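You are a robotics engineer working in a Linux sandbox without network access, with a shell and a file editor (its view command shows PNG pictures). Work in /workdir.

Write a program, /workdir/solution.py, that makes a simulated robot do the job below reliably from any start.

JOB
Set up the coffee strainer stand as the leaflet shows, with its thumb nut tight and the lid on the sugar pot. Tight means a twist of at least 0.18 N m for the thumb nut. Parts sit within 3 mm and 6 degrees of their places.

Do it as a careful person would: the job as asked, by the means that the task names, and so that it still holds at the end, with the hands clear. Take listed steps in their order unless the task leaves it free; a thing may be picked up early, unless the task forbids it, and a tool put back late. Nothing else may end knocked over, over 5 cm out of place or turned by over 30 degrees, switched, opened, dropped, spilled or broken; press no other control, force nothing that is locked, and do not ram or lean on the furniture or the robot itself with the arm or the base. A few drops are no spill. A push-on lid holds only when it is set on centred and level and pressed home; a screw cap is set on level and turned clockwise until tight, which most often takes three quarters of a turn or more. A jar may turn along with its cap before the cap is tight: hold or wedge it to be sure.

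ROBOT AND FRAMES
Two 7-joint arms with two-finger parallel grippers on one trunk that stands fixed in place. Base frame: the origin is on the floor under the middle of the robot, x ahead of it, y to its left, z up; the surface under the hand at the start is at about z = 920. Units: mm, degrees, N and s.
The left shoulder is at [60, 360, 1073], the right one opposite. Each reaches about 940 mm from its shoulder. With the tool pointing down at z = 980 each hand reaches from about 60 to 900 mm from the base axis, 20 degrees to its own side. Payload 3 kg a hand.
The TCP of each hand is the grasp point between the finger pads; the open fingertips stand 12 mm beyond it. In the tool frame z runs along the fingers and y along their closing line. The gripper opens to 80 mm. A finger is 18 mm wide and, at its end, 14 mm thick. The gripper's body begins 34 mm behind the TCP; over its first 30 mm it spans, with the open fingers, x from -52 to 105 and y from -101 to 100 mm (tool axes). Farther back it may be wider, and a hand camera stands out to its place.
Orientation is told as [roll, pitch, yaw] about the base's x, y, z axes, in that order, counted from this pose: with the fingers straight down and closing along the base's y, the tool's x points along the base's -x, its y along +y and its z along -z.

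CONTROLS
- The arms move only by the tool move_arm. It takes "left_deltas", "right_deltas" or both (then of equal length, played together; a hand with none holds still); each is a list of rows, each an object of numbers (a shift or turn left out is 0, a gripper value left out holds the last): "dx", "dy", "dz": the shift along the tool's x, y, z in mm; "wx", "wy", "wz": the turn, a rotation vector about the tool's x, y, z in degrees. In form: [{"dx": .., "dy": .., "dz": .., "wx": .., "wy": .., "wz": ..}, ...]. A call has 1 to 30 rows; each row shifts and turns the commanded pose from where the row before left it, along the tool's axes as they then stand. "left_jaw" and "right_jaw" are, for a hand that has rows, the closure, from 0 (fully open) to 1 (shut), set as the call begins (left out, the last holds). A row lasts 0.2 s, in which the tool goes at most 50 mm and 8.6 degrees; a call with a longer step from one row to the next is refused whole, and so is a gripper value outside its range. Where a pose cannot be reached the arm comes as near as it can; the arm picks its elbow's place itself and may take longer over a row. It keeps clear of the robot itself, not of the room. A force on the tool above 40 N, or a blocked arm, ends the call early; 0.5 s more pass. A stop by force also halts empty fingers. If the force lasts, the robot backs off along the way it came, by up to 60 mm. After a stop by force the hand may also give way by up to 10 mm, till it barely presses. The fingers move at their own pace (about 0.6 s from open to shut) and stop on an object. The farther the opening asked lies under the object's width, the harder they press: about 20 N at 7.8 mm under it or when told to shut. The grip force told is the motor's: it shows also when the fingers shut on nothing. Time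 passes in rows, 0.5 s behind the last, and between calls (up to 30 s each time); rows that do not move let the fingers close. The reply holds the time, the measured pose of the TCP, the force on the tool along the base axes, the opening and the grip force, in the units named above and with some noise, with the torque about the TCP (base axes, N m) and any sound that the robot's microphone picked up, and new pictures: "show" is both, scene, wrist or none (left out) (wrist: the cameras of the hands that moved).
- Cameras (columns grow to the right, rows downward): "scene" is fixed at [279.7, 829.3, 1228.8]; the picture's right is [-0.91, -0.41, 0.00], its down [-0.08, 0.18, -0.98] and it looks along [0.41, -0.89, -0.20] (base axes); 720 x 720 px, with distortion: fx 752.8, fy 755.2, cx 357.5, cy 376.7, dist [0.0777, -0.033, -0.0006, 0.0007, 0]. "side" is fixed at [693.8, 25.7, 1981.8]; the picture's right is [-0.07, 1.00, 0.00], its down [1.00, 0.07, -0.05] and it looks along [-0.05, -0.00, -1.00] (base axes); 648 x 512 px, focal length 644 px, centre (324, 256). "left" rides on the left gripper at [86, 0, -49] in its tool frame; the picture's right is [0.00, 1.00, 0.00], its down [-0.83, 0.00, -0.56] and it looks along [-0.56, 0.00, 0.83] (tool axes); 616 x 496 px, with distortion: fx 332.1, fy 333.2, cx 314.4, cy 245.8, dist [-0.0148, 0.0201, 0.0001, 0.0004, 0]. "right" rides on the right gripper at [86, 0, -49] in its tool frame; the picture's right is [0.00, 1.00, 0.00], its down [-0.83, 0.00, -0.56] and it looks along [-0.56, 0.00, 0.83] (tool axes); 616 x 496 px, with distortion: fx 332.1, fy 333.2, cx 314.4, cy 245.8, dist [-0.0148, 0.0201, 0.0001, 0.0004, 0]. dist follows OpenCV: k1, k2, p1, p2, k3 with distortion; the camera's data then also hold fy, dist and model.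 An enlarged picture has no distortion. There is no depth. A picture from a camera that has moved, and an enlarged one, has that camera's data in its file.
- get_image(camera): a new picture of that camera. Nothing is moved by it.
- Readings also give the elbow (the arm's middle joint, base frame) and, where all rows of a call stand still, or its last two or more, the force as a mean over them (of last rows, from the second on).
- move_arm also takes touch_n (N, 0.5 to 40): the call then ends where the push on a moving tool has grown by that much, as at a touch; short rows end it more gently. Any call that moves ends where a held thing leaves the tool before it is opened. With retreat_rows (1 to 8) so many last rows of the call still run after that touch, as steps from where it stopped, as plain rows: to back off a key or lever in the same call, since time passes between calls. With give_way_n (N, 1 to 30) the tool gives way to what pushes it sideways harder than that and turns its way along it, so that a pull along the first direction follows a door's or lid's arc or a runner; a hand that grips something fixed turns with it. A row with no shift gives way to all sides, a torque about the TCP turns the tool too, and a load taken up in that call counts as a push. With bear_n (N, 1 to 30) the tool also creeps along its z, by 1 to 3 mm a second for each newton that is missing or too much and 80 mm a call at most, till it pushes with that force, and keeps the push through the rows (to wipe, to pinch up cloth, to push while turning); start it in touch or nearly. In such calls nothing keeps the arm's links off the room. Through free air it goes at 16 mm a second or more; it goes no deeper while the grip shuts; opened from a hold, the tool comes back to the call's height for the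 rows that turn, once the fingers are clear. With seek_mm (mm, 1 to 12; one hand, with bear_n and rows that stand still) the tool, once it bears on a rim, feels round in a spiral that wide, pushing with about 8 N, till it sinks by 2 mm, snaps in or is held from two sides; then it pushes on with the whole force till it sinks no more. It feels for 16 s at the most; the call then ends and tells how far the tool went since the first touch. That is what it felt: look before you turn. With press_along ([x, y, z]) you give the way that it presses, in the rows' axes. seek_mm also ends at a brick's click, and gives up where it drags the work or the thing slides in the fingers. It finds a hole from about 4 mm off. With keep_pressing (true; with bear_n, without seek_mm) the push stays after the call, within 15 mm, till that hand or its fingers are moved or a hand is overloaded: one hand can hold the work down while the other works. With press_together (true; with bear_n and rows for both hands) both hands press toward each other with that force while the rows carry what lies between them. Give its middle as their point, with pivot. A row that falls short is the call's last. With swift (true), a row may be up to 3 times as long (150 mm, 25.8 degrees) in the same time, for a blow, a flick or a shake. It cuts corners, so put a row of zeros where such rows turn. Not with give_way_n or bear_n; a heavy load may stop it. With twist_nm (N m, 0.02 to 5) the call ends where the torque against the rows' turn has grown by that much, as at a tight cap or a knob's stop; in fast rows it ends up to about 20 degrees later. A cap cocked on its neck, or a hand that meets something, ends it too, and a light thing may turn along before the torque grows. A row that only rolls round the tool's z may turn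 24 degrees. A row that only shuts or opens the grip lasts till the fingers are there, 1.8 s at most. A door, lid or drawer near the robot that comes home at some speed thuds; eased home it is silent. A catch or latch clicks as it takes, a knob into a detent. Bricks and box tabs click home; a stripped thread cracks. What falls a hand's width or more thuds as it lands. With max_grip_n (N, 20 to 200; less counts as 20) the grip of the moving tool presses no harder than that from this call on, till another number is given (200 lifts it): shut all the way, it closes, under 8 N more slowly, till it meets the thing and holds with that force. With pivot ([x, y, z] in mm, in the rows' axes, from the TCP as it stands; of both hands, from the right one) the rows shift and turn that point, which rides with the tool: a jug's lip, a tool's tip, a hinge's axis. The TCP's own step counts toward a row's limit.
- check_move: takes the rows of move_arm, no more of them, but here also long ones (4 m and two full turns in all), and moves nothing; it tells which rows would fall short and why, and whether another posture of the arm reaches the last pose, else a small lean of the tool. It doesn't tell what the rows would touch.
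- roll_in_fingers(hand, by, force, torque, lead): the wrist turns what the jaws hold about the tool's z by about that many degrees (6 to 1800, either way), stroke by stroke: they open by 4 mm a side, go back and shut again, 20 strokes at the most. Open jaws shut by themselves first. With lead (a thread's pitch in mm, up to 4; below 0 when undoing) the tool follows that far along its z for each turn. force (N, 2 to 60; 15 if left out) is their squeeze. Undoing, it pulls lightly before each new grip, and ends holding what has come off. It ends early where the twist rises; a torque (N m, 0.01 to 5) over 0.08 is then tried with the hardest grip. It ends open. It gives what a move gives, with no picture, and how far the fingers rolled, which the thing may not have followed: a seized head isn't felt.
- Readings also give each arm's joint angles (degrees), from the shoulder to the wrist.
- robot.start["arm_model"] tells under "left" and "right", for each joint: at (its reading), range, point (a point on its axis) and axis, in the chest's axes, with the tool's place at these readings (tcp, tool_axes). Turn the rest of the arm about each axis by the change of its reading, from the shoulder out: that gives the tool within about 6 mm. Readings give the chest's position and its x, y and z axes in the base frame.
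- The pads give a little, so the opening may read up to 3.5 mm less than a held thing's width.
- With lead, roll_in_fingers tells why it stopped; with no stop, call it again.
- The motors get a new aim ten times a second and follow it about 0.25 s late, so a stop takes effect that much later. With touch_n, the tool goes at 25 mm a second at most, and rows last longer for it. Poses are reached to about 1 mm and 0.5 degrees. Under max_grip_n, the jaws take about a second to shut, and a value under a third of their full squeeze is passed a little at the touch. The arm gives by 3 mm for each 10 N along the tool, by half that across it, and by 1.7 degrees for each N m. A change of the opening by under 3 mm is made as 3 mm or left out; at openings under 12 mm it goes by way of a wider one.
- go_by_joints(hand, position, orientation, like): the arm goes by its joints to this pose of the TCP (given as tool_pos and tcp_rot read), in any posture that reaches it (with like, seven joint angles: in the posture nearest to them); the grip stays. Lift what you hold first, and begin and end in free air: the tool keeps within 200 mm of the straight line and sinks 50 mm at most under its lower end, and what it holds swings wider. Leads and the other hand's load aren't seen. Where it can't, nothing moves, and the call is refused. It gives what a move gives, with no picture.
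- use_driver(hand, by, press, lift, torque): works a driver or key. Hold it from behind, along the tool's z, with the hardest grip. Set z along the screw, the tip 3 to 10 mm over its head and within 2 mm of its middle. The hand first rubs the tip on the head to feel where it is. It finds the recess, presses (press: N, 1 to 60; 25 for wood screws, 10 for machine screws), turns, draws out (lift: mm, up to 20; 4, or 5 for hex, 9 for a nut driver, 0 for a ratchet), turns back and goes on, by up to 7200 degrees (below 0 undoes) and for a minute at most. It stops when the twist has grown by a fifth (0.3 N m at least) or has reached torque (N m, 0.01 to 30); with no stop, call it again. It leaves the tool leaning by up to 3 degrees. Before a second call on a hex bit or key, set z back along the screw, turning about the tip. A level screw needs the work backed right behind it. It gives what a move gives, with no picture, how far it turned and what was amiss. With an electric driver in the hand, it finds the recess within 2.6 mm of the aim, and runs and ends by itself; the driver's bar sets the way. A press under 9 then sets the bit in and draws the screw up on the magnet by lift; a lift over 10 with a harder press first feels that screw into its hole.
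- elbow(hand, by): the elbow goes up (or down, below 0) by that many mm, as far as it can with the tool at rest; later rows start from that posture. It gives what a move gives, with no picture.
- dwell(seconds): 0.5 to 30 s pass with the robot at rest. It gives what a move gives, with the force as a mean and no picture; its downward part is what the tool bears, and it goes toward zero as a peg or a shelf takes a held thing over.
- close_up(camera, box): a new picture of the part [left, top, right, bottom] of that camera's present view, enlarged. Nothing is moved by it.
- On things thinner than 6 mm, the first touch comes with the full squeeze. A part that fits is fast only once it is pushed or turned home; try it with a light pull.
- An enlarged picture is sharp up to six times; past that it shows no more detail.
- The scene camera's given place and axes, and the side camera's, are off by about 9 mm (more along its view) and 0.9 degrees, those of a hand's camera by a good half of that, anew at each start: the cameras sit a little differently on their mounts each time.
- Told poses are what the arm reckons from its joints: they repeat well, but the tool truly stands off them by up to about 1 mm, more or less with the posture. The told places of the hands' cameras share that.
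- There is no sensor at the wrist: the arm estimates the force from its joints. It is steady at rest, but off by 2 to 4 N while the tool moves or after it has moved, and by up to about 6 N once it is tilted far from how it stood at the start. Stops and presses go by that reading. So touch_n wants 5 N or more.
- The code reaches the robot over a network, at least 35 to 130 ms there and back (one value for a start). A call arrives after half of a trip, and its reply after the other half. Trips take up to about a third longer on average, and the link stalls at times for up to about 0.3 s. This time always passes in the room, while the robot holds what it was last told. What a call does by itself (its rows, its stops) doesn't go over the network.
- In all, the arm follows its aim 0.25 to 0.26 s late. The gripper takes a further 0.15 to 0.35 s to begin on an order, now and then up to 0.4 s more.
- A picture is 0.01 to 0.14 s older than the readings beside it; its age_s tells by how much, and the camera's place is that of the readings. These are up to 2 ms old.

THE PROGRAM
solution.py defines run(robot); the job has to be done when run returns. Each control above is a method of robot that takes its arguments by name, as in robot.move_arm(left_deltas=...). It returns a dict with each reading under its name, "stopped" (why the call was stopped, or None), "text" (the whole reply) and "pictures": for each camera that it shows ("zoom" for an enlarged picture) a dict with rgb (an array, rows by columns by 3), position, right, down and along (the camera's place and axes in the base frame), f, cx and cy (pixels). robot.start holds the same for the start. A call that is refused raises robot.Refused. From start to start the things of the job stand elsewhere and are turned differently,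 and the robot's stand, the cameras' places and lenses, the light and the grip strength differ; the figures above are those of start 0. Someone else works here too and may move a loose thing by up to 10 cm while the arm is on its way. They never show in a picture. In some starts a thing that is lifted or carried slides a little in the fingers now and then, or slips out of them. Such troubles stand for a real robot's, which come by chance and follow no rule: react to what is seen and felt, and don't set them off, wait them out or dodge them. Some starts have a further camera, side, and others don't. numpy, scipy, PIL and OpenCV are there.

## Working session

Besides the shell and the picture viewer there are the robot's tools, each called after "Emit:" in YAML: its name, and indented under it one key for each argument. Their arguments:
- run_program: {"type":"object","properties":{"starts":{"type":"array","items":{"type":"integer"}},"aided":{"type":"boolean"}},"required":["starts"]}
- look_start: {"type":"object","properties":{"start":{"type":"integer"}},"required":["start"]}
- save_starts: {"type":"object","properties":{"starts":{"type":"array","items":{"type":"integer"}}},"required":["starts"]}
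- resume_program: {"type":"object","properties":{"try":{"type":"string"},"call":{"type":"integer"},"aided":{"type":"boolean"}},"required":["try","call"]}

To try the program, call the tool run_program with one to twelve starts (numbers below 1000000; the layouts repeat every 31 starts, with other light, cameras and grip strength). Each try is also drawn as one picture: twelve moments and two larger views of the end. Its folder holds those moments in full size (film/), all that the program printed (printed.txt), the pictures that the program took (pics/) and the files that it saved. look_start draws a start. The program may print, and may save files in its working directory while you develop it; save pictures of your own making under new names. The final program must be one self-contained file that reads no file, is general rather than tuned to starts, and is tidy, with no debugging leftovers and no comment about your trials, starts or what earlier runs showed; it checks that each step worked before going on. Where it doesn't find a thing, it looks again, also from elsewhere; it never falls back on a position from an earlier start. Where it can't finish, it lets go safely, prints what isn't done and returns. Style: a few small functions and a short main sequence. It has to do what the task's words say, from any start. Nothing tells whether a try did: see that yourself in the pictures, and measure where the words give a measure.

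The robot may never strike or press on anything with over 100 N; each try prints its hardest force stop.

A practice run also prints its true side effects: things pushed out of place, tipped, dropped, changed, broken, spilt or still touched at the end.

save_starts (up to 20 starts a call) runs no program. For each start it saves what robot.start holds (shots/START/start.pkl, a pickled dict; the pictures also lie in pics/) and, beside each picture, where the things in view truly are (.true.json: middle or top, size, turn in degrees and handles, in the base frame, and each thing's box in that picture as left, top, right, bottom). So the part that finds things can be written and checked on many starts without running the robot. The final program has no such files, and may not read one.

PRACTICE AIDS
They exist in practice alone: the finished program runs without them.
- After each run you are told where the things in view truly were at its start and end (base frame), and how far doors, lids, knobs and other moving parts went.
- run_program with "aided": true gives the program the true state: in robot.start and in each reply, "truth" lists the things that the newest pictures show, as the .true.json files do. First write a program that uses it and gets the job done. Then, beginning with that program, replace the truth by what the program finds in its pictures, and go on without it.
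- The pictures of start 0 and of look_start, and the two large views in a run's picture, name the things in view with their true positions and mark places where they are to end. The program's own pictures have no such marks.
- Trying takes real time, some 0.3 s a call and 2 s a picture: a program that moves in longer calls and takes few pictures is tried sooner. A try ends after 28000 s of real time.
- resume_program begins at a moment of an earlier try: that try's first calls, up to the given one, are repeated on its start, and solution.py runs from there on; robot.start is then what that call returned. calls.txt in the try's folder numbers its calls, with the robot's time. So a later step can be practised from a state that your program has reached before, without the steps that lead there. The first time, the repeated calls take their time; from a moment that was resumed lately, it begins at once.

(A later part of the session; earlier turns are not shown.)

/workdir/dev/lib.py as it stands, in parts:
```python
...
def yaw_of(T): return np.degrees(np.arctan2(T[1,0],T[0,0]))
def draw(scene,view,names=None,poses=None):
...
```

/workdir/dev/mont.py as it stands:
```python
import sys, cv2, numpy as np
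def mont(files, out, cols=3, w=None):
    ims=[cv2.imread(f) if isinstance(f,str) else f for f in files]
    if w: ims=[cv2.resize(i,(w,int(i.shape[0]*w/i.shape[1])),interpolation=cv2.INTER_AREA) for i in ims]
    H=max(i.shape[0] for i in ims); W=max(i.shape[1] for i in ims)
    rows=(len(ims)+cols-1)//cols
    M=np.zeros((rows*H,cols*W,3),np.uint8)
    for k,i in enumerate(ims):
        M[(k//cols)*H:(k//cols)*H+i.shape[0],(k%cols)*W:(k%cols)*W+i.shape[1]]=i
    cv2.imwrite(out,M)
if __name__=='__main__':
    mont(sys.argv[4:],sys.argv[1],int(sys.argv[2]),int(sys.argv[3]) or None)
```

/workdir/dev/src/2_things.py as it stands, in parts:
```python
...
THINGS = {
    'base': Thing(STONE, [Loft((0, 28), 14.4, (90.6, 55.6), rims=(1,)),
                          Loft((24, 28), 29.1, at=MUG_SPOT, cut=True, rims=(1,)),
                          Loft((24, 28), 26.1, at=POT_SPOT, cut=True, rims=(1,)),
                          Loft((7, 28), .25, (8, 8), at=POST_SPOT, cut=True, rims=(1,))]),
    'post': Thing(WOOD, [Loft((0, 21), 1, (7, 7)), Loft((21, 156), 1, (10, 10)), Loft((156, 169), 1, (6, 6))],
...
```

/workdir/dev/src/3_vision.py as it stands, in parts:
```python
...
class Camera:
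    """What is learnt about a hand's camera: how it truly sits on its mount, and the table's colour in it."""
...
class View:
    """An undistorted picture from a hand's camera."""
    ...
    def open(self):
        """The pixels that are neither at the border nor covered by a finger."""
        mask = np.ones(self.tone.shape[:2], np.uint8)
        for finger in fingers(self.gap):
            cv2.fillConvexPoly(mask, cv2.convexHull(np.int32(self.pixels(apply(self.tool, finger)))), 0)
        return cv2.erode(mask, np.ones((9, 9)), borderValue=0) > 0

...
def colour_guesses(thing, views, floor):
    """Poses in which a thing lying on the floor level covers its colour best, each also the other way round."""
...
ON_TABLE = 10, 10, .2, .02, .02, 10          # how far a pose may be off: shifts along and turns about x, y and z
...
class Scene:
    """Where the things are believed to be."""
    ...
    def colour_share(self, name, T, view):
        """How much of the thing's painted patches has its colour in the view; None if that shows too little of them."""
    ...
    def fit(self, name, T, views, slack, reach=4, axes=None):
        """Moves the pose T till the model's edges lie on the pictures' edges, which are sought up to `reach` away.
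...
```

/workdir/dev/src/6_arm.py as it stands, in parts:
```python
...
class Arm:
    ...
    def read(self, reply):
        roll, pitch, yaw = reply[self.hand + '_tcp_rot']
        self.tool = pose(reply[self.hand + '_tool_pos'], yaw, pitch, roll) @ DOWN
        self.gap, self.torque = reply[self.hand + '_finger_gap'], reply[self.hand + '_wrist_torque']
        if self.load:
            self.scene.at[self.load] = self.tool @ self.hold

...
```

```bash
cd /workdir; cat dev/src/6_arm.py dev/src/7_job.py; cat dev/debug.py dev/build.sh
```

```text
# ---------------------------------------------------------------- one arm

class Arm:
    """An arm, its camera, and the part that it holds."""

    def __init__(self, robot, hand, scene):
        self.robot, self.hand, self.scene, self.camera = robot, hand, scene, Camera()
        self.load, self.hold = None, EYE  # the held part's name, and its pose in the tool's frame
        self.read(robot.start)

    def read(self, reply):
        roll, pitch, yaw = reply[self.hand + '_tcp_rot']
        self.tool = pose(reply[self.hand + '_tool_pos'], yaw, pitch, roll) @ DOWN
        self.gap, self.torque = reply[self.hand + '_finger_gap'], reply[self.hand + '_wrist_torque']
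        if self.load:
            self.scene.at[self.load] = self.tool @ self.hold

    def send(self, poses, **options):
        """Goes through poses, one a row. Tells whether it got to the end."""
        for first in range(0, len(poses), 30):
            batch = poses[first:first + 30]
            rows = [dict(zip(('dx', 'dy', 'dz', 'wx', 'wy', 'wz'), step_to(a, b).tolist()))
                    for a, b in zip([self.tool, *batch], batch)]
            reply = self.robot.move_arm(**{self.hand + '_deltas': rows}, **options)
            self.read(reply)
            if reply['stopped'] or norm(step_to(self.tool, batch[-1])) > 10:
                return False
        return True

    def open_to(self, gap):
        self.send([self.tool], **{self.hand + '_jaw': float(np.clip(1 - gap / 80, 0, 1))})

    def corner(self, tool):
        return np.r_[tool[:3, 3], angles(self.hand, tool)]

    def slide(self, goal, step=25, **options):
        """Goes straight to a pose. Tells whether it got there."""
        return self.send(line([self.corner(self.tool), self.corner(goal)], step), **options)

    def room(self, tool):
        load = apply(self.hold, THINGS[self.load].skin) if self.load else np.zeros((0, 3))
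        return min(clearance(self.scene, self.hand, tool, self.gap, [self.load], load))

    def route(self, goal):
        """Poses that lead to the goal within reach and clear of all things: straight, or else higher and nearer."""
        start, end = self.corner(self.tool), self.corner(goal)
        room = min(20, self.room(self.tool) - 2, self.room(goal) - 2)
        strain = max(1, *posture(self.hand, [self.tool, goal])[0]) + .1
        detours = [[start, end]]
        for rise, pull in product((0, 50, 100, 160, 220), (0, .15, .3)):
            a, b = start.copy(), end.copy()
            a[2] = b[2] = max(start[2], end[2]) + rise
            pulled = [np.r_[c[:2] + pull * ((60, 360 * SIDE[self.hand]) - c[:2]), c[2:]] for c in (a, b)]
            detours += [[start, a, *pulled, b, end], [start, *pulled, end], [start, a, pulled[1], end], [start, pulled[0], b, end]]
        for corners in detours:
            poses = line(corners, 30 if self.load else 40)
            if posture(self.hand, poses)[0].max() < strain and all(self.room(tool) >= room for tool in poses):
                return poses
        raise Trouble(f'the {self.hand} arm finds no clear way')

    def aim(self, goal, held=EYE):
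        """Takes out the last half millimetre by which the tool, or a pose held in it, misses the goal."""
        for _ in range(4):
            miss = step_to(self.tool @ held, goal @ held)
            if norm(miss[:3]) < .35 and norm(miss[3:]) < .4:
                break
            self.send([self.tool @ held @ nudge(.6 * miss) @ inv(held)])

    def travel(self, goal):
        if not self.send(self.route(goal)):
            raise Trouble(f'the {self.hand} arm was stopped on its way')

    def look(self):
        picture = self.robot.get_image(camera=self.hand)['pictures'][self.hand]
        return View(picture, self.camera, self.tool, self.gap, self.scene.table)

    def look_from(self, tool):
        """Takes a picture from a pose, or from as near to it as the arm reaches with ease."""
        inward = unit(np.array([60 - tool[0, 3], 360 * SIDE[self.hand] - tool[1, 3], 0]))
        poses = [pose(inward * distance) @ tool for distance in range(0, 300, 15)]
        self.travel(poses[np.argmin(posture(self.hand, poses)[0].clip(.8))])
        return self.look()

    def park(self):
        parked = pose((420, 450 * SIDE[self.hand], self.scene.table + 330)) @ DOWN
        if norm(step_to(self.tool, parked)) > 15:
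            self.travel(parked)


# ---------------------------------------------------------------- the job

OVERVIEWS = (580, 200, 0, 72), (700, 170, -160, 88)  # aim of the left camera in x and y, its yaw and slope; the right mirrors it
SPARE_VIEWS = (780, 330, -90, 70), (450, 250, -90, 80), (520, 0, -30, 60)
BASE_VIEWS = (20, 0, 230, -180, 85), (-30, 0, 230, -90, 55), (0, 40, 300, 45, 60), (0, 0, 240, 0, 45)
TRIALS = (0, 0), (0, 0), (1.2, 0), (-1.2, 0), (0, 1.2), (0, -1.2), (2.2, 0), (-2.2, 0)  # offsets for a part that doesn't go in
PITCH, THREAD = 1, 6  # the nut's lead, and how far it runs down the stud


class Job:
    def __init__(self, robot):
        self.scene, self.done = Scene(), []
        self.arms = {hand: Arm(robot, hand, self.scene) for hand in SIDE}

    def use(self, hand):
        """The arm to work with, once the other is out of its way."""
        for other in self.arms.values():
            if other.hand != hand:
                other.park()
        return self.arms[hand]

    def goal(self, name):
        return self.scene.at[PARTS[name].support] @ PARTS[name].seat

    # ---- finding and measuring

    def overview(self, hand, aims):
        arm, side = self.use(hand), SIDE[hand]
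        arm.open_to(80)
        return [arm.look_from(viewpoint((x, y * side, self.scene.table), 410, yaw * side, slope)) for x, y, yaw, slope in aims]

    def calibrate(self, hand):
        """Learns how a camera sits on its hand from views of the base. Returns views of the table."""
        arm, side, views = self.arms[hand], SIDE[hand], self.overview(hand, OVERVIEWS)
        if not self.scene.search('base', views) and not self.scene.search('base', views + self.overview(hand, SPARE_VIEWS)):
            raise Trouble('the base is not to be seen')
        base = self.scene.at['base']
        views += [arm.look_from(viewpoint(base[:3, 3] + (x, y * side, 28), distance, yaw * side, slope))
                  for x, y, distance, yaw, slope in BASE_VIEWS]
        fit = self.scene.fit('base', base, views, (10, 10, 1, .02, .02, 5) + MOUNT, 12)
        if fit.share < .55:
            raise Trouble('the views of the base do not agree')
        self.scene.at['base'], arm.camera.mount = fit.pose, arm.camera.mount @ fit.mount
        return views[:3]

    def find_all(self, views=()):
        """Finds everything that is not yet part of the stand, from more places if need be."""
        views = list(views) or [view for hand in SIDE for view in self.overview(hand, OVERVIEWS)]
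        former = dict(self.scene.at)
        if self.scene.likeness('base', former['base'], views) < .5 and self.scene.search('base', views):
            self.move_stand(former['base'], self.scene.at['base'])
        missing = [name for name in ('leaflet', *PARTS) if name not in self.done]
        for name in missing:
            self.scene.at.pop(name, None)
        for hand in (None, *SIDE):
            views += self.overview(hand, SPARE_VIEWS) if hand and missing else []
            missing = [name for name in missing if not self.scene.search(name, views)]
        if 'strainer' not in self.done + missing:
            self.scene.at['beaker'] = self.scene.at['strainer'] @ inv(THINGS['strainer'].rest)

    def move_stand(self, old, new):
        for name in self.done:
            self.scene.at[name] = new @ inv(old) @ self.scene.at[name]
        self.scene.at['base'] = new

    def measure(self, name, views, slack, axes=None):
        """Corrects a thing's pose from views; the search for its edges widens till most of them are found."""
        for reach in (3, 7, 14):
            fit = self.scene.fit(name, self.scene.at[name], views, np.multiply(slack, reach / 3), reach, axes)
            if fit.share > .55:
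                break
        else:
            raise Trouble(f'the {name} is not where it should be')
        if name == 'base':
            self.move_stand(self.scene.at[name], fit.pose)
        self.scene.at[name] = fit.pose

    def check_surroundings(self, view):
        for name in set(self.scene.at) - {'beaker', *self.done}:
            share = self.scene.colour_share(name, self.scene.at[name], view)
            if share is not None and share < .2:
                raise Trouble(f'the {name} has been moved')

    def watch(self, arm, support):
        """Measures the held part and what it goes onto in one picture."""
        view = arm.look()
        self.measure(arm.load, [view], IN_HAND, arm.tool @ PAD)
        arm.hold = inv(arm.tool) @ self.scene.at[arm.load]
        if support:
            self.measure(support, [view], STEADY)

    # ---- moving a part

    def opening(self, arm, name, tool, grip):
        """A gap that shares out the free room between the inside and the outside of the fingers."""
        return grip.width + 6 + np.clip(leeway(self.scene, arm.hand, name, tool, grip) - 3, 0, 12)

    def pick(self, name, plan):
        arm, scene = self.use(plan.hand), self.scene
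        arm.open_to(80)
        for back in (2 * STANDOFF, STANDOFF):
            view = arm.look_from(scene.at[name] @ plan.grip.tool @ lift(-back))
            self.check_surroundings(view)
            self.measure(name, [view], ON_TABLE if abs(scene.at[name][2, 3] - scene.table - THINGS[name].rest[2, 3]) < 3 else LOOSE)
        tool = scene.at[name] @ plan.grip.tool
        arm.open_to(self.opening(arm, name, tool, plan.grip))
        arm.slide(tool @ lift(-STANDOFF))
        if not arm.slide(tool, 4, touch_n=9):
            arm.slide(tool @ lift(-STANDOFF))
            raise Trouble(f'the fingers met something on their way to the {name}')
        arm.aim(tool)
        arm.open_to(0)
        arm.load, arm.hold = name, inv(plan.grip.tool)
        if abs(arm.gap + .7 - plan.grip.width) > 3 or not arm.slide(lift(hover(name)) @ tool, 8):
            raise Trouble(f'the fingers have no hold on the {name}')

    def put(self, arm, support, seat):
        """Lowers the held part onto a seat, given in its support's frame, and tries again while it stands too high."""
        name, part = arm.load, PARTS[arm.load]

        def goal():
            return self.scene.at.get(support, EYE) @ seat

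        arm.travel(lift(hover(name)) @ goal() @ inv(arm.hold))
        self.watch(arm, support)
        for offset in TRIALS:
            arm.slide(lift(part.catch + 5) @ goal() @ inv(arm.hold), 4, touch_n=9)
            self.watch(arm, support)
            aside = pose(np.array([*offset, 0]) @ pose(yaw=angles(arm.hand, arm.tool)[0])[:3, :3].T)
            tool = aside @ goal() @ inv(arm.hold)
            arm.aim(lift(part.catch + 3) @ tool, arm.hold)
            arm.slide(lift(-1.5) @ tool, 1.2, touch_n=8)
            self.watch(arm, support)
            if self.scene.at[name][2, 3] - goal()[2, 3] < 2:
                return
            arm.slide(lift(part.catch + 5 - self.scene.at[name][2, 3] + goal()[2, 3]) @ arm.tool, 4)
        raise Trouble(f'the {name} does not go in')

    def release(self, arm, grip):
        name, arm.load = arm.load, None
        arm.open_to(self.opening(arm, name, arm.tool, grip))
        arm.slide(arm.tool @ lift(-STANDOFF), 10)
        arm.open_to(80)
        self.measure(name, [arm.look()], LOOSE)

    def miss(self, name):
        """By how many mm and degrees a part is off its place."""
        misses = [step_to(self.goal(name) @ turn, self.scene.at[name]) for turn in THINGS[name].turns]
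        miss = min(misses, key=lambda step: norm(step[3:]))
        return norm(miss[:3]), norm(miss[3:5] if THINGS[name].round else miss[3:])

    def bring(self, name):
        """Brings a part to its place, by way of a free spot on the table if no grip serves for the whole way."""
        scene, support = self.scene, PARTS[name].support
        if name not in scene.at:
            raise Trouble(f'the {name} is not to be seen')
        plan = best_plan(scene, name, scene.at[name], self.goal(name))
        if not plan.grip:
            staging = staging_plan(scene, name, self.goal(name))
            if not staging:
                raise Trouble(f'no grip is found for the {name}')
            self.pick(name, staging)
            self.put(self.arms[staging.hand], None, staging.goal)
            self.release(self.arms[staging.hand], staging.grip)
            return self.bring(name)
        seat = inv(scene.at[support]) @ plan.goal
        self.pick(name, plan)
        self.put(self.arms[plan.hand], support, seat)
        self.release(self.arms[plan.hand], plan.grip)
        scene.at[name] = scene.at[name] @ inv(seat) @ PARTS[name].seat
        distance, angle = self.miss(name)
        if distance > 2.5 or angle > 9:
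            raise Trouble(f'the {name} is {distance:.1f} mm and {angle:.0f} degrees off its place')

    # ---- the nut

    def stroke_plan(self, nut):
        """The hand, the tilt and the range of headings that allow the longest easy strokes about the nut."""
        plans = []
        for hand, tilt in product(SIDE, TILTS):
            grips = [grip(pose((0, 0, above(0, tilt)), yaw), tilt, 26.3) for yaw in HEADINGS]
            strains = posture(hand, [nut @ g.tool for g in grips])[0]
            free = [strain < .95 and leeway(self.scene, hand, 'nut', nut @ g.tool, g) > 0 for strain, g in zip(strains, grips)]
            for first, count in product(range(len(grips)), range(3, 14, 2)):
                span = np.arange(first, first + count) % len(grips)
                if np.all(np.array(free)[span]):
                    cost = 6 / (count - 1) + lean(tilt) + strains[span].max() ** 2
                    plans.append((cost, hand, grips[0], HEADINGS[first], HEADINGS.step * (count - 1)))
        if not plans:
            raise Trouble('no hand can turn the nut')
        return min(plans, key=lambda plan: plan[0])[1:]

    def tighten(self):
        scene = self.scene
        scene.at['ring arm'] = self.goal('ring arm')
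        upright = self.goal('post') @ PARTS['nut'].seat
        nut = lift(-THREAD) @ pose((scene.at['nut'][:3, 3] + upright[:3, 3]) / 2)
        hand, grip, low, span = self.stroke_plan(nut)
        arm = self.use(hand)

        def swing(start, end, height, step=7.5):
            """Turns the hand about the nut from one heading to another."""
            headings = np.linspace(start, end, 2 + int(abs(end - start) / step))[1:]
            if not arm.send([nut @ pose((0, 0, height), heading) @ grip.tool for heading in headings]):
                raise Trouble('the hand was stopped at the nut')

        def stroke(height, step):
            arm.open_to(0)
            swing(low + span, low, height, step)
            arm.open_to(grip.width + 14)
            swing(low, low + span, height)

        def twists(gap):
            """The torque on the hand at short steps of a tightening turn that spans one flat of the knurl."""
            arm.open_to(gap)
            torques = []
            for heading in low + span - np.arange(3, min(span, 45), 3):
                arm.send([nut @ pose(yaw=heading) @ grip.tool] * 3)
                torques.append(arm.torque[2])
            arm.open_to(grip.width + 14)
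            swing(heading, low + span, 0)
            return np.array(torques)

        start = nut @ pose((0, 0, THREAD / 2), low + span) @ grip.tool
        arm.travel(start @ lift(-STANDOFF))
        arm.open_to(grip.width + 14)
        arm.slide(start, 4, touch_n=9)
        for turned in np.arange(0, THREAD / PITCH + .5, span / 360):
            stroke(max(0, THREAD / 2 - turned * PITCH), 7.5)
        idle = twists(grip.width + 14)
        for _ in range(4):
            for _ in np.arange(0, 180, span):
                stroke(0, 3)
            twist = np.convolve(twists(0) - idle, np.ones(3) / 3, 'valid').max()
            if twist > .2:
                break
        arm.slide(arm.tool @ lift(-STANDOFF), 10)
        arm.open_to(80)
        scene.at['nut'] = nut
        view = arm.look()
        for name in ('nut', 'ring arm'):
            self.measure(name, [view], LOOSE)
        print(f'The nut holds a twist of {twist:.2f} N m.')


def run(robot):
    job = Job(robot)
    job.find_all([view for hand in SIDE for view in job.calibrate(hand)])
    for name in PARTS:
        job.bring(name)
        job.done.append(name)
        if name == 'nut':
            job.tighten()
    for arm in job.arms.values():
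        arm.park()


# ================= practice-only logging
import pickle, traceback, time as _t
np.set_printoptions(suppress=True, linewidth=170, precision=1)
_REC=[]; _NAME={'soapstone base':'base','square post':'post','enamel mug':'mug','sugar pot':'pot','sugar pot lid':'lid','ring arm':'ring arm','coffee strainer':'strainer','thumb nut':'nut','drip beaker':'beaker','coffee stand leaflet':'leaflet'}
_S={'time':0,'truth':{},'n':0,'calls':0}
class _Robot:
    def __init__(s,r): s.r=r; s.start=r.start
    def __getattr__(s,k): return getattr(s.r,k)
    def move_arm(s,**kw):
        r=s.r.move_arm(**kw); _S['time']=r['time_s']; _S['calls']+=1
        h='left' if 'left_deltas' in kw else 'right'
        if r['stopped'] or 'reach' in r['text'] or 'sound' in r['text'].lower():
            keys=('time_s','tool_pos','tcp_rot','wrist_','finger_','joint','elbow','chest','mean force')
            print('    call',_S['calls'],'STOP',r['stopped'],r[h+'_tool_pos'],r[h+'_wrist_force'],r[h+'_finger_gap'],r[h+'_joint angles'],[l for l in r['text'].split('\n') if not any(k in l.split(':')[0] for k in keys)])
        _S['last']=r
        return r
    def get_image(s,camera):
        r=s.r.get_image(camera=camera); _S['pic']=r['pictures'][camera]; _S['calls']+=1
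        _S['truth']={_NAME[t['name']]:t for t in r.get('truth',[])}
        return r
_look=Arm.look
def _l(s):
    v=_look(s); v.n=len(_REC); _REC.append(dict(hand=s.hand,pic=_S['pic'],tool=s.tool,gap=s.gap,at=dict(s.scene.at),load=s.load,truth=_S['truth'],cam=s.camera,fits=[])); return v
Arm.look=_l
_measure=Job.measure
def _m(s,name,views,slack,axes=None):
    T=s.scene.at[name]; shares=[]; fit=s.scene.fit
    def f(*a): r=fit(*a); shares.append(round(r.share,2)); return r
    s.scene.fit=f
    try: _measure(s,name,views,slack,axes)
    finally:
        del s.scene.fit
        N=s.scene.at[name]; t=_S['truth'].get(name); _REC[views[-1].n]['fits'].append((name,T,N,slack,axes))
        mid={'base':(0,0,14),'post':(0,0,92),'mug':(11,0,29),'pot':(0,0,22.8),'lid':(0,0,14.5),'ring arm':(0,-47,7),'nut':(0,0,8),'strainer':(34.5,0,-20.5)}[name]
        print('    v%d %-8s'%(views[-1].n,name),np.array(shares).tolist(),'at',N[:3,3],'moved',np.r_[N[:3,3]-T[:3,3],Rotation.from_matrix(N[:3,:3]@T[:3,:3].T).as_rotvec(degrees=True)],*(('err',apply(N,np.array(mid,float))-t['centre'],'tilt',t['tilt']) if t else ()))
Job.measure=_m
def _trace(cls,name,show=lambda *a:''):
    f=getattr(cls,name)
    def g(s,*a,**k):
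        print('[%d s, call %d]'%(_S['time'],_S['calls']),name,show(s,*a)); return f(s,*a,**k)
    setattr(cls,name,g)
_trace(Job,'pick',lambda s,n,p:(n,p.hand,round(float(p.cost),2),angles(p.hand,s.scene.at[n]@p.grip.tool).round().tolist(),angles(p.hand,p.goal@p.grip.tool).round().tolist(),p.grip.tool[:3,3].round().tolist()))
for _n in ('put','release','tighten','find_all','calibrate','recover','square','inspect'):
    if hasattr(Job,_n): _trace(Job,_n)
_sp=Job.stroke_plan
def _spl(s,*a): r=_sp(s,*a); print('    strokes',r[0],angles(r[0],r[1].tool).round(),r[2:]); return r
Job.stroke_plan=_spl
_conv=np.convolve
def _c(a,*r): print('    twist',np.round(a,2).tolist()); return _conv(a,*r)
np.convolve=_c
_aim=Arm.aim
def _a(s,goal,held=EYE):
    c=_S['calls']; _aim(s,goal,held); print('    aim',_S['calls']-c,(s.tool@held)[:3,3]-(goal@held)[:3,3],'q',_S['last'][s.hand+'_joint angles'])
Arm.aim=_a
_ti=Trouble.__init__
def _tr(s,*a): print('  !! [%d s, call %d]'%(_S['time'],_S['calls']),*a); _ti(s,*a)
Trouble.__init__=_tr
_run=run
def run(robot):
    t=_t.process_time()
    try: _run(_Robot(robot))
    except Exception: print(traceback.format_exc()[-700:])
    finally:
        for r in _REC: r['cam']=(r['cam'].mount,r['cam'].tint)
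        pickle.dump(_REC,open('rec.pkl','wb')); print('cpu %.0f s, %d pictures'%(_t.process_time()-t,len(_REC)))
#!/bin/bash
cd /workdir; cat dev/src/[1-9]_*.py "$@" > solution.py; python3 -m py_compile solution.py && rm -rf __pycache__
```

```bash
cd /workdir; cat dev/lib.py dev/sub.py; cat runs/017_start34/printed.txt; ls runs/017_start34 runs/017_start34/*/ | head -60
```

```text
import sys,time,pickle,glob,json,os
exec(''.join(open(f).read() for f in sorted(glob.glob('/workdir/dev/src/[1-9]_*.py'))))
sys.path.insert(0,'/workdir/dev')
from mont import mont
np.set_printoptions(suppress=True,linewidth=170,precision=2)
NAME={'soapstone base':'base','square post':'post','enamel mug':'mug','sugar pot':'pot','sugar pot lid':'lid','ring arm':'ring arm','coffee strainer':'strainer','thumb nut':'nut','drip beaker':'beaker','coffee stand leaflet':'leaflet'}
def truth_pose(t):
    n=NAME[t['name']]; c=np.array(t['centre'],float); y=t['yaw']; c[2]=920.
    T=pose(c,y)
    if n=='post': T=pose(c,y+180)@THINGS[n].rest
    if n=='mug': T=T@pose((-11,0,0))
    if n=='ring arm': T=T@pose((0,47,0))
    if n=='strainer': T=T@pose((-34.5,0,70))
    if n=='leaflet': T=T@pose((0,-96,0))
    return n,T
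def yaw_of(T): return np.degrees(np.arctan2(T[1,0],T[0,0]))
def draw(scene,view,names=None,poses=None):
    im=cv2.cvtColor(cv2.cvtColor(view.lab/np.float32([1,1.5,1.5]),cv2.COLOR_Lab2RGB),cv2.COLOR_RGB2BGR); im=np.uint8(im.clip(0,1)*255)
    im[~view.open]//=2
    im=cv2.resize(im,None,fx=2,fy=2,interpolation=cv2.INTER_CUBIC)
    for n in names or scene.at:
        T=(poses or scene.at)[n]
        for v,p,t in scene.marks(n,T,[view]):
            for u in view.pixels(apply(T,p)): cv2.circle(im,(int((u[0]*2+.5)*16),int((u[1]*2+.5)*16)),20,(0,255,0),-1,cv2.LINE_AA,4)
    return im
def load_survey(f):
    recs,truth=pickle.load(open(f,'rb')); cams={h:Camera() for h in SIDE}
    V={h:[View(p,cams[h],tool,gap,920) for hh,p,tool,gap in recs if hh==h] for h in SIDE}
    return V,cams,dict(truth_pose(t) for t in truth.values())
import glob
def sub(a,b):
    hits=[f for f in sorted(glob.glob('/workdir/dev/src/[1-9]_*.py')) if a in open(f).read()]
    assert len(hits)==1 and open(hits[0]).read().count(a)==1,(a,hits)
    s=open(hits[0]).read(); open(hits[0],'w').write(s.replace(a,b))
def between(a,z,b):
    hits=[f for f in sorted(glob.glob('/workdir/dev/src/[1-9]_*.py')) if a in open(f).read()]
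    assert len(hits)==1 and open(hits[0]).read().count(a)==1,(a,hits)
    s=open(hits[0]).read(); i=s.index(a); j=s.index(z,i+len(a)) if z else len(s); open(hits[0],'w').write(s[:i]+b+s[j:])
[0 s, call 0] calibrate 
[23 s, call 14] calibrate 
[52 s, call 28] find_all 
[52 s, call 28] pick ('post', 'left', 0.24, [-97.0, 30.0, -0.0], [-93.0, -60.0, -0.0], [-7.0, 0.0, 106.0])
    v12 post     [0.83] at [574.5  92.6 931. ] moved [-0.7  0.4 -0.1  0.  -0.   0.6] err [-0. -1. -0.] tilt 90
    v13 post     [0.77] at [574.8  92.3 930.8] moved [ 0.3 -0.3 -0.2  0.  -0.   0. ] err [ 0.3 -1.2 -0.2] tilt 90
    aim 4 [-0.2 -0.2 -0. ] q [41.2, 32.5, 2.6, 91.5, -25.6, 76.8, -41.7]
[97 s, call 43] put 
  !! [101 s, call 45] the post is not where it should be
    v14 post     [0.28, 0.43, 0.39] at [736.6 109.6 971.3] moved [0. 0. 0. 0. 0. 0.] err [  0.3  -0.4 -83.7] tilt 0
ll %d]'%(_S['time'],_S['calls']),name,show(s,*a)); return f(s,*a,**k)
                                                                              ~^^^^^^^^^^
  File "solution.py", line 843, in put
    self.watch(arm, support)
    ~~~~~~~~~~^^^^^^^^^^^^^^
  File "solution.py", line 805, in watch
    self.measure(arm.load, [view], IN_HAND, arm.tool @ PAD)
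    ~~~~~~~~~~~~^^^^^^^^^^^^^^^^^^^^^^^^^^^^^^^^^^^^^^^^^^^
  File "solution.py", line 1005, in _m
    try: _measure(s,name,views,slack,axes)
         ~~~~~~~~^^^^^^^^^^^^^^^^^^^^^^^^^
  File "solution.py", line 791, in measure
    raise Trouble(f'the {name} is not where it should be')
<run_path>.Trouble: the post is not where it should be

cpu 26 s, 15 pictures
runs/017_start34:
calls.txt
film
film.png
pics
printed.txt
rec.pkl
solution.py

runs/017_start34/film/:
00_0s.png
01_10s.png
02_16s.png
03_24s.png
04_30s.png
05_37s.png
06_53s.png
07_78s.png
08_84s.png
09_91s.png
10_97s.png
11_102s.png

runs/017_start34/pics/:
000_left.json
000_left.png
000_right.json
000_right.png
000_scene.json
000_scene.png
000_side.json
000_side.png
004_left.json
004_left.png
007_left.json
007_left.png
009_left.json
009_left.png
012_left.json
012_left.png
014_left.json
014_left.png
017_left.json
017_left.png
022_right.json
022_right.png
025_right.json
025_right.png
027_right.json
027_right.png
030_right.json
030_right.png
032_right.json
032_right.png
035_right.json
035_right.png
040_left.json
040_left.png
043_left.json
043_left.png
```

View /workdir/start0/pics/000_scene.png

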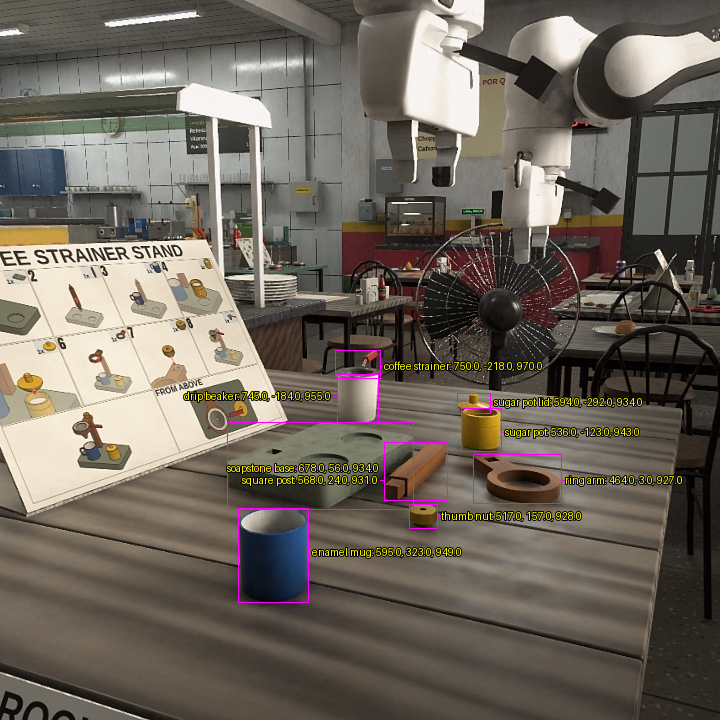

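```bash
cd /workdir; cat >> dev/lib.py <<'E'
def load_rec(run):
    R=pickle.load(open(glob.glob('/workdir/runs/%s*/rec.pkl'%run)[0],'rb'))
    return R
def rview(r):
    c=Camera(); c.mount,c.tint=r['cam']; v=View(r['pic'],c,r['tool'],r['gap'],920); s=Scene(); s.at=dict(r['at']); return v,s
E
rm -f dev/m.png; python3 - <<'E'
exec(open('dev/lib.py').read())
R=load_rec('017_start34'); r=R[14]; v,s=rview(r)
print(r['truth'].get('post')); print(s.at['post'], r['tool'], r['gap'])
cv2.imwrite('dev/m.png',draw(s,v,['post','base']))
E
```

```text
{'name': 'square post', 'centre': [736.0, 110.0, 1147.0], 'size': [22.0, 22.0, 184.0], 'yaw': -94.0, 'tilt': 0, 'foot_top_z': [1055.0, 1239.0]}
[[ -0.06   1.    -0.   736.57]
 [ -1.    -0.06   0.   109.55]
 [  0.     0.     1.   971.3 ]
 [  0.     0.     0.     1.  ]] [[   0.03    1.     -0.05  736.7 ]
 [   0.5    -0.06   -0.86  116.2 ]
 [  -0.87    0.     -0.5  1077.3 ]
 [   0.      0.      0.      1.  ]] 21.6
```

View /workdir/dev/m.png

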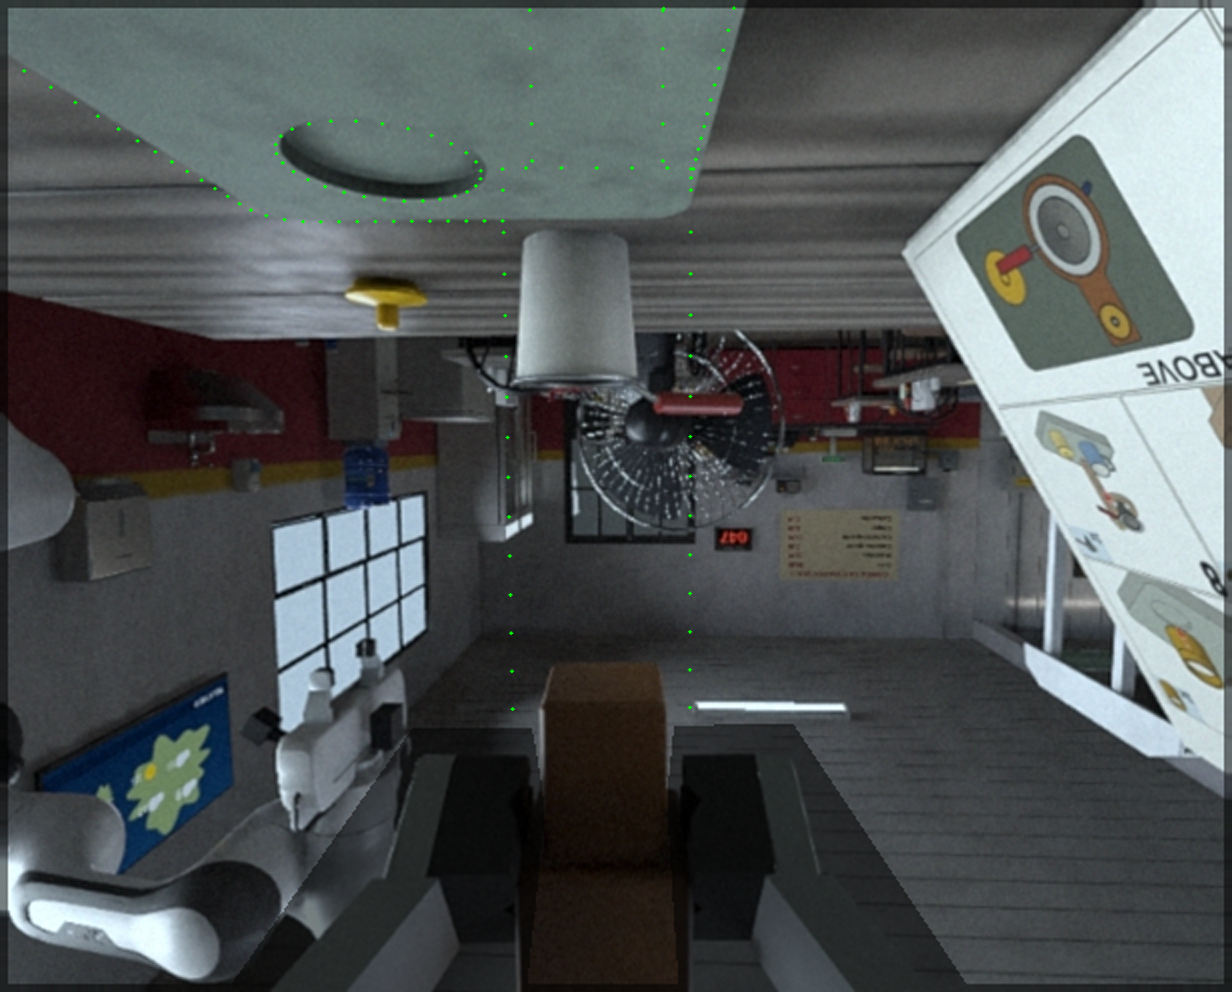

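```bash
cd /workdir; tail -22 runs/017_start34/calls.txt | cut -c1-400; rm -f dev/m.png; python3 - <<'E'
import cv2,numpy as np,glob
f=sorted(glob.glob('runs/017_start34/film/*'))[7:]
ims=[cv2.imread(x) for x in f]; print(ims[0].shape)
ims=[cv2.resize(i,None,fx=.6,fy=.6,interpolation=cv2.INTER_AREA) for i in ims]
ims.append(ims[-1]*0)
cv2.imwrite('dev/m.png',np.vstack([np.hstack(ims[:3]),np.hstack(ims[3:6])]))
E
```

```text
24 45.4 s get_image
25 50.2 s move_arm
26 50.3 s get_image
27 52.5 s move_arm
28 52.6 s get_image
29 78.3 s move_arm
30 79.1 s move_arm
31 83.0 s move_arm
32 83.0 s get_image
33 84.1 s move_arm
34 84.2 s get_image
35 85.5 s move_arm
36 86.3 s move_arm
37 90.8 s move_arm
38 91.6 s move_arm
39 92.3 s move_arm
40 93.1 s move_arm
41 93.9 s move_arm
42 95.2 s move_arm
43 97.0 s move_arm
44 101.8 s move_arm
45 101.9 s get_image
(400, 640, 3)
```

View /workdir/dev/m.png

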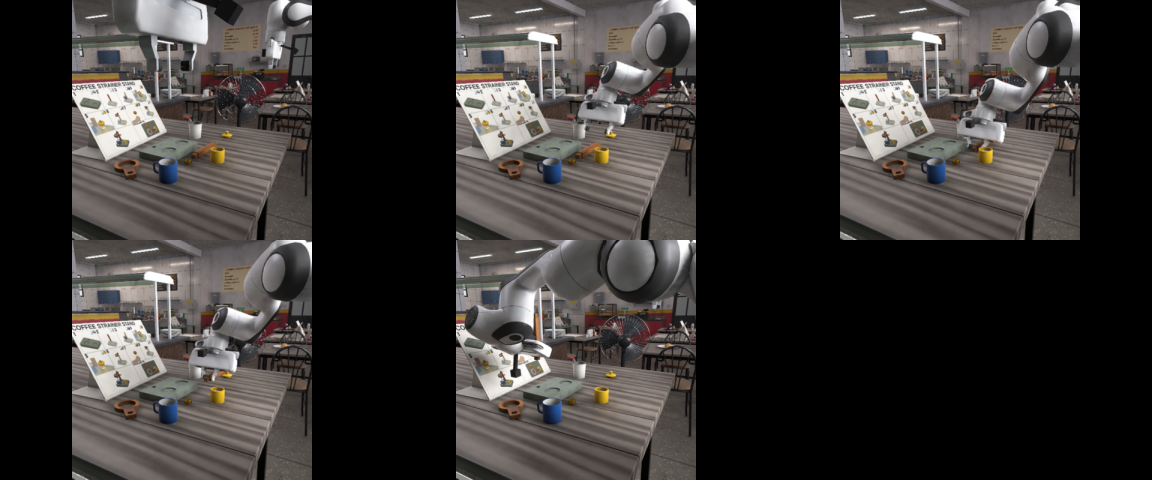

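```bash
cd /workdir; rm -f dev/m.png; python3 - <<'E'
exec(open('dev/lib.py').read())
f=sorted(glob.glob('runs/017_start34/film/*'))[7:]
ims=[cv2.resize(cv2.imread(x)[140:320,220:460],None,fx=2.2,fy=2.2,interpolation=cv2.INTER_CUBIC) for x in f]
R=load_rec('017_start34'); r=R[13]; v,s=rview(r); print(r['truth']['post'])
ims.append(cv2.resize(draw(s,v,['post']),ims[0].shape[1::-1],interpolation=cv2.INTER_AREA))
cv2.imwrite('dev/m.png',np.vstack([np.hstack(ims[:3]),np.hstack(ims[3:6])]))
E
```

```text
{'name': 'square post', 'centre': [565.0, 2.0, 931.0], 'size': [22.0, 22.0, 184.0], 'yaw': 84.0, 'tilt': 90, 'foot_top_z': [920.0, 942.0]}
```

View /workdir/dev/m.png

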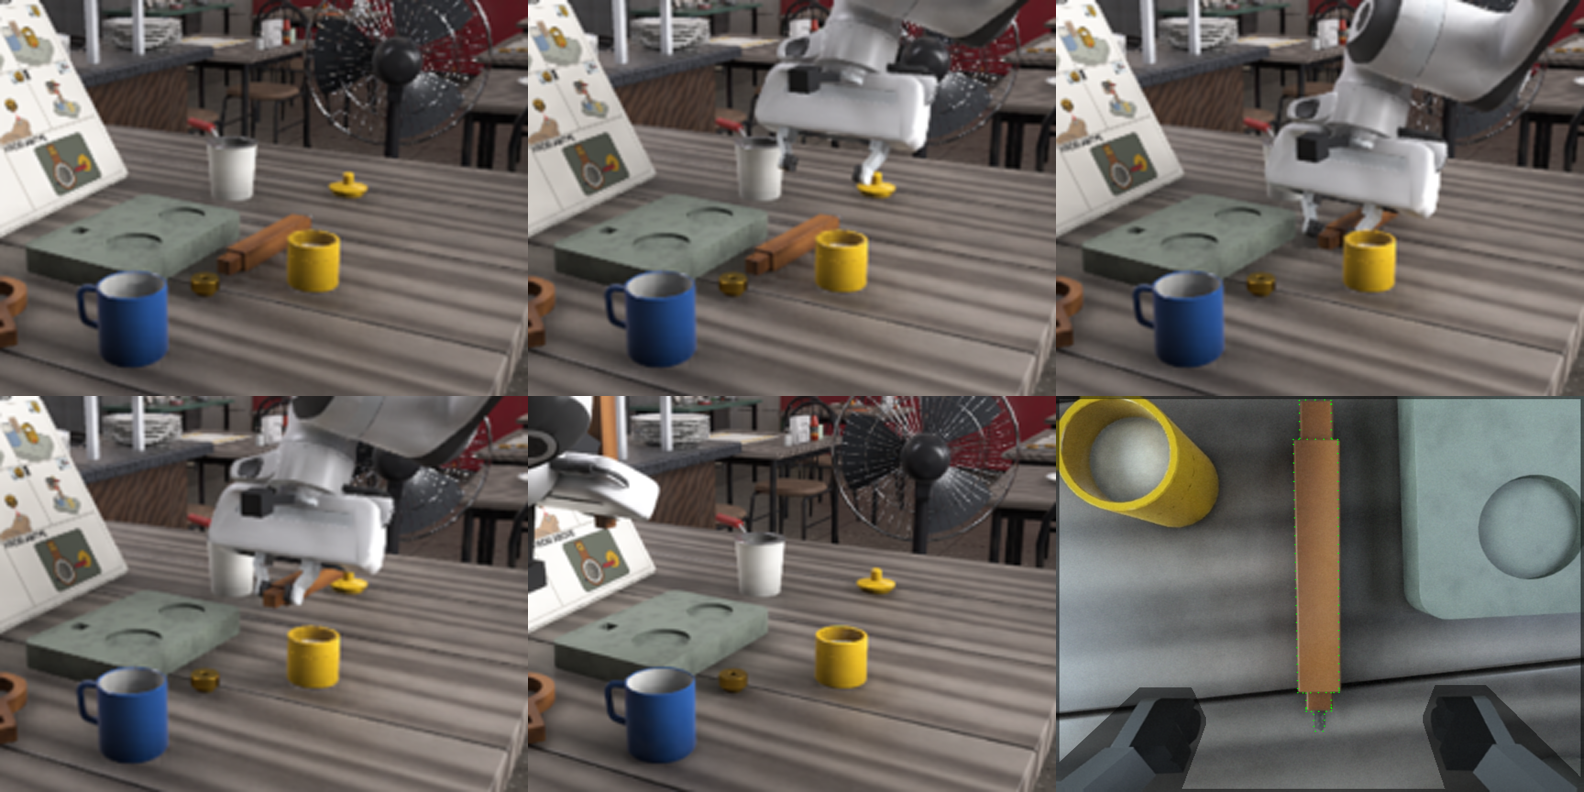

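```bash
cd /workdir; cat runs/017_start32/printed.txt | head; rm -f dev/m.png; python3 - <<'E'
exec(open('dev/lib.py').read())
R=load_rec('017_start32'); print([r['hand'] for r in R])
vs=[rview(r)[0] for r in R]; s=Scene()
print(R[0]['truth']['base'])
for sel in (vs[:2],vs[:5]):
  G=colour_guesses(THINGS['base'],sel,920)
  for T in G:
    print(T[:3,3],round(yaw_of(T)),[ (round(s.fit('base',T,[v],ON_TABLE,6.4).share,2), round(s.fit('base',T,[v],(10,10,10,.5,.5,10),10).share,2), s.colour_share('base',T,v)) for v in sel])
s.at['base']=G[0]
cv2.imwrite('dev/m.png',cv2.resize(np.hstack([draw(s,v) for v in vs[:2]]),None,fx=.6,fy=.6))
E
```

```text
[0 s, call 0] calibrate 
  !! [20 s, call 13] the base is not to be seen
Traceback (most recent call last):
  File "solution.py", line 1036, in run
    try: _run(_Robot(robot))
         ~~~~^^^^^^^^^^^^^^^
  File "solution.py", line 966, in run
    job.find_all([view for hand in SIDE for view in job.calibrate(hand)])
                                                    ~~~~~~~~~~~~~^^^^^^
  File "solution.py", line 1015, in g
['left', 'left', 'left', 'left', 'left']
{'name': 'soapstone base', 'centre': [724.0, 19.0, 934.0], 'size': [210.0, 140.0, 28.0], 'yaw': -90.0, 'tilt': 0, 'foot_top_z': [920.0, 948.0]}
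[723.32  14.78 920.  ] 90 [(np.float64(0.2), np.float64(0.42), np.float64(0.75)), (np.float64(0.32), np.float64(0.61), np.float64(1.0))]
[721.3   15.47 920.  ] -90 [(np.float64(0.41), np.float64(0.4), np.float64(0.7333333333333333)), (np.float64(0.38), np.float64(0.98), np.float64(1.0))]
[726.15  15.47 920.  ] -90 [(np.float64(0.33), np.float64(0.26), np.float64(0.7954545454545454)), (np.float64(0.38), np.float64(0.98), np.float64(0.9836065573770492))]
[728.18  14.78 920.  ] 90 [(np.float64(0.23), np.float64(0.39), np.float64(0.7659574468085106)), (np.float64(0.32), np.float64(0.6), np.float64(0.9523809523809523))]
[968.81  19.96 920.  ] -70 [(np.float64(0.08), np.float64(0.14), np.float64(0.896551724137931)), (np.float64(0.15), np.float64(0.19), np.float64(0.9166666666666666))]
[970.94  20.   920.  ] 110 [(np.float64(0.14), np.float64(0.18), np.float64(0.9117647058823529)), (np.float64(0.12), np.float64(0.12), np.float64(0.9722222222222222))]
[965.93   1.12 920.  ] 140 [(np.float64(0.17), np.float64(0.25), np.float64(0.8064516129032258)), (np.float64(0.14), np.float64(0.16), np.float64(0.8275862068965517))]
[964.11   0.01 920.  ] -40 [(np.float64(0.12), np.float64(0.18), np.float64(0.8214285714285714)), (np.float64(0.17), np.float64(0.17), np.float64(0.8596491228070176))]
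[964.16  -0.07 920.  ] -35 [(np.float64(0.14), np.float64(0.15), np.float64(0.8214285714285714)), (np.float64(0.14), np.float64(0.14), np.float64(0.8793103448275862))]
[965.88   1.19 920.  ] 145 [(np.float64(0.17), np.float64(0.14), np.float64(0.8275862068965517)), (np.float64(0.14), np.float64(0.14), np.float64(0.8392857142857143))]
[721.3   10.61 920.  ] -90 [(np.float64(0.35), np.float64(0.43), np.float64(0.7659574468085106)), (np.float64(0.38), np.float64(0.98), np.float64(0.9833333333333333)), (np.float64(0.49), np.float64(0.94), np.float64(0.9666666666666667)), (np.float64(0.5), np.float64(0.5), None), (np.float64(0.28), np.float64(0.91), np.float64(0.9523809523809523))]
[723.32   9.93 920.  ] 90 [(np.float64(0.33), np.float64(0.41), np.float64(0.8125)), (np.float64(0.32), np.float64(0.6), np.float64(0.9682539682539683)), (np.float64(0.43), np.float64(0.59), np.float64(0.95)), (np.float64(0.41), np.float64(0.74), None), (np.float64(0.17), np.float64(0.58), np.float64(0.9692307692307692))]
[718.47   9.93 920.  ] 90 [(np.float64(0.4), np.float64(0.4), np.float64(0.7692307692307693)), (np.float64(0.2), np.float64(0.6), np.float64(0.967741935483871)), (np.float64(0.43), np.float64(0.59), np.float64(0.95)), (np.float64(0.38), np.float64(0.42), None), (np.float64(0.26), np.float64(0.33), np.float64(0.9230769230769231))]
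[716.45  10.61 920.  ] -90 [(np.float64(0.35), np.float64(0.42), np.float64(0.6875)), (np.float64(0.35), np.float64(0.98), np.float64(0.9833333333333333)), (np.float64(0.45), np.float64(0.94), np.float64(0.9666666666666667)), (np.float64(0.48), np.float64(0.48), None), (np.float64(0.25), np.float64(0.42), np.float64(0.9047619047619048))]
[1090.89 -170.35  920.  ] 0 [(0, 0, None), (0, 0, None), (0, 0, None), (0, 0, None), (np.float64(0.18), np.float64(0.2), np.float64(0.9375))]
[1091.57 -168.32  920.  ] 180 [(0, 0, None), (0, 0, None), (0, 0, None), (0, 0, None), (np.float64(0.1), np.float64(0.32), np.float64(0.9032258064516129))]
[1091.57 -173.18  920.  ] 180 [(0, 0, None), (0, 0, None), (0, 0, None), (0, 0, None), (np.float64(0.18), np.float64(0.23), np.float64(0.9))]
[1090.89 -175.2   920.  ] 0 [(0, 0, None), (0, 0, None), (0, 0, None), (0, 0, None), (np.float64(0.19), np.float64(0.22), np.float64(0.9032258064516129))]
[ 979.07 -160.56  920.  ] -10 [(0, 0, None), (np.float64(0.42), np.float64(0.38), None), (0, 0, None), (0, 0, None), (np.float64(0.33), np.float64(0.4), np.float64(0.7391304347826086))]
[ 980.1  -158.69  920.  ] 170 [(0, 0, None), (np.float64(0.38), np.float64(0.5), None), (np.float64(0.27), np.float64(0.36), None), (0, 0, None), (np.float64(0.3), np.float64(0.37), np.float64(0.7285714285714285))]
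```

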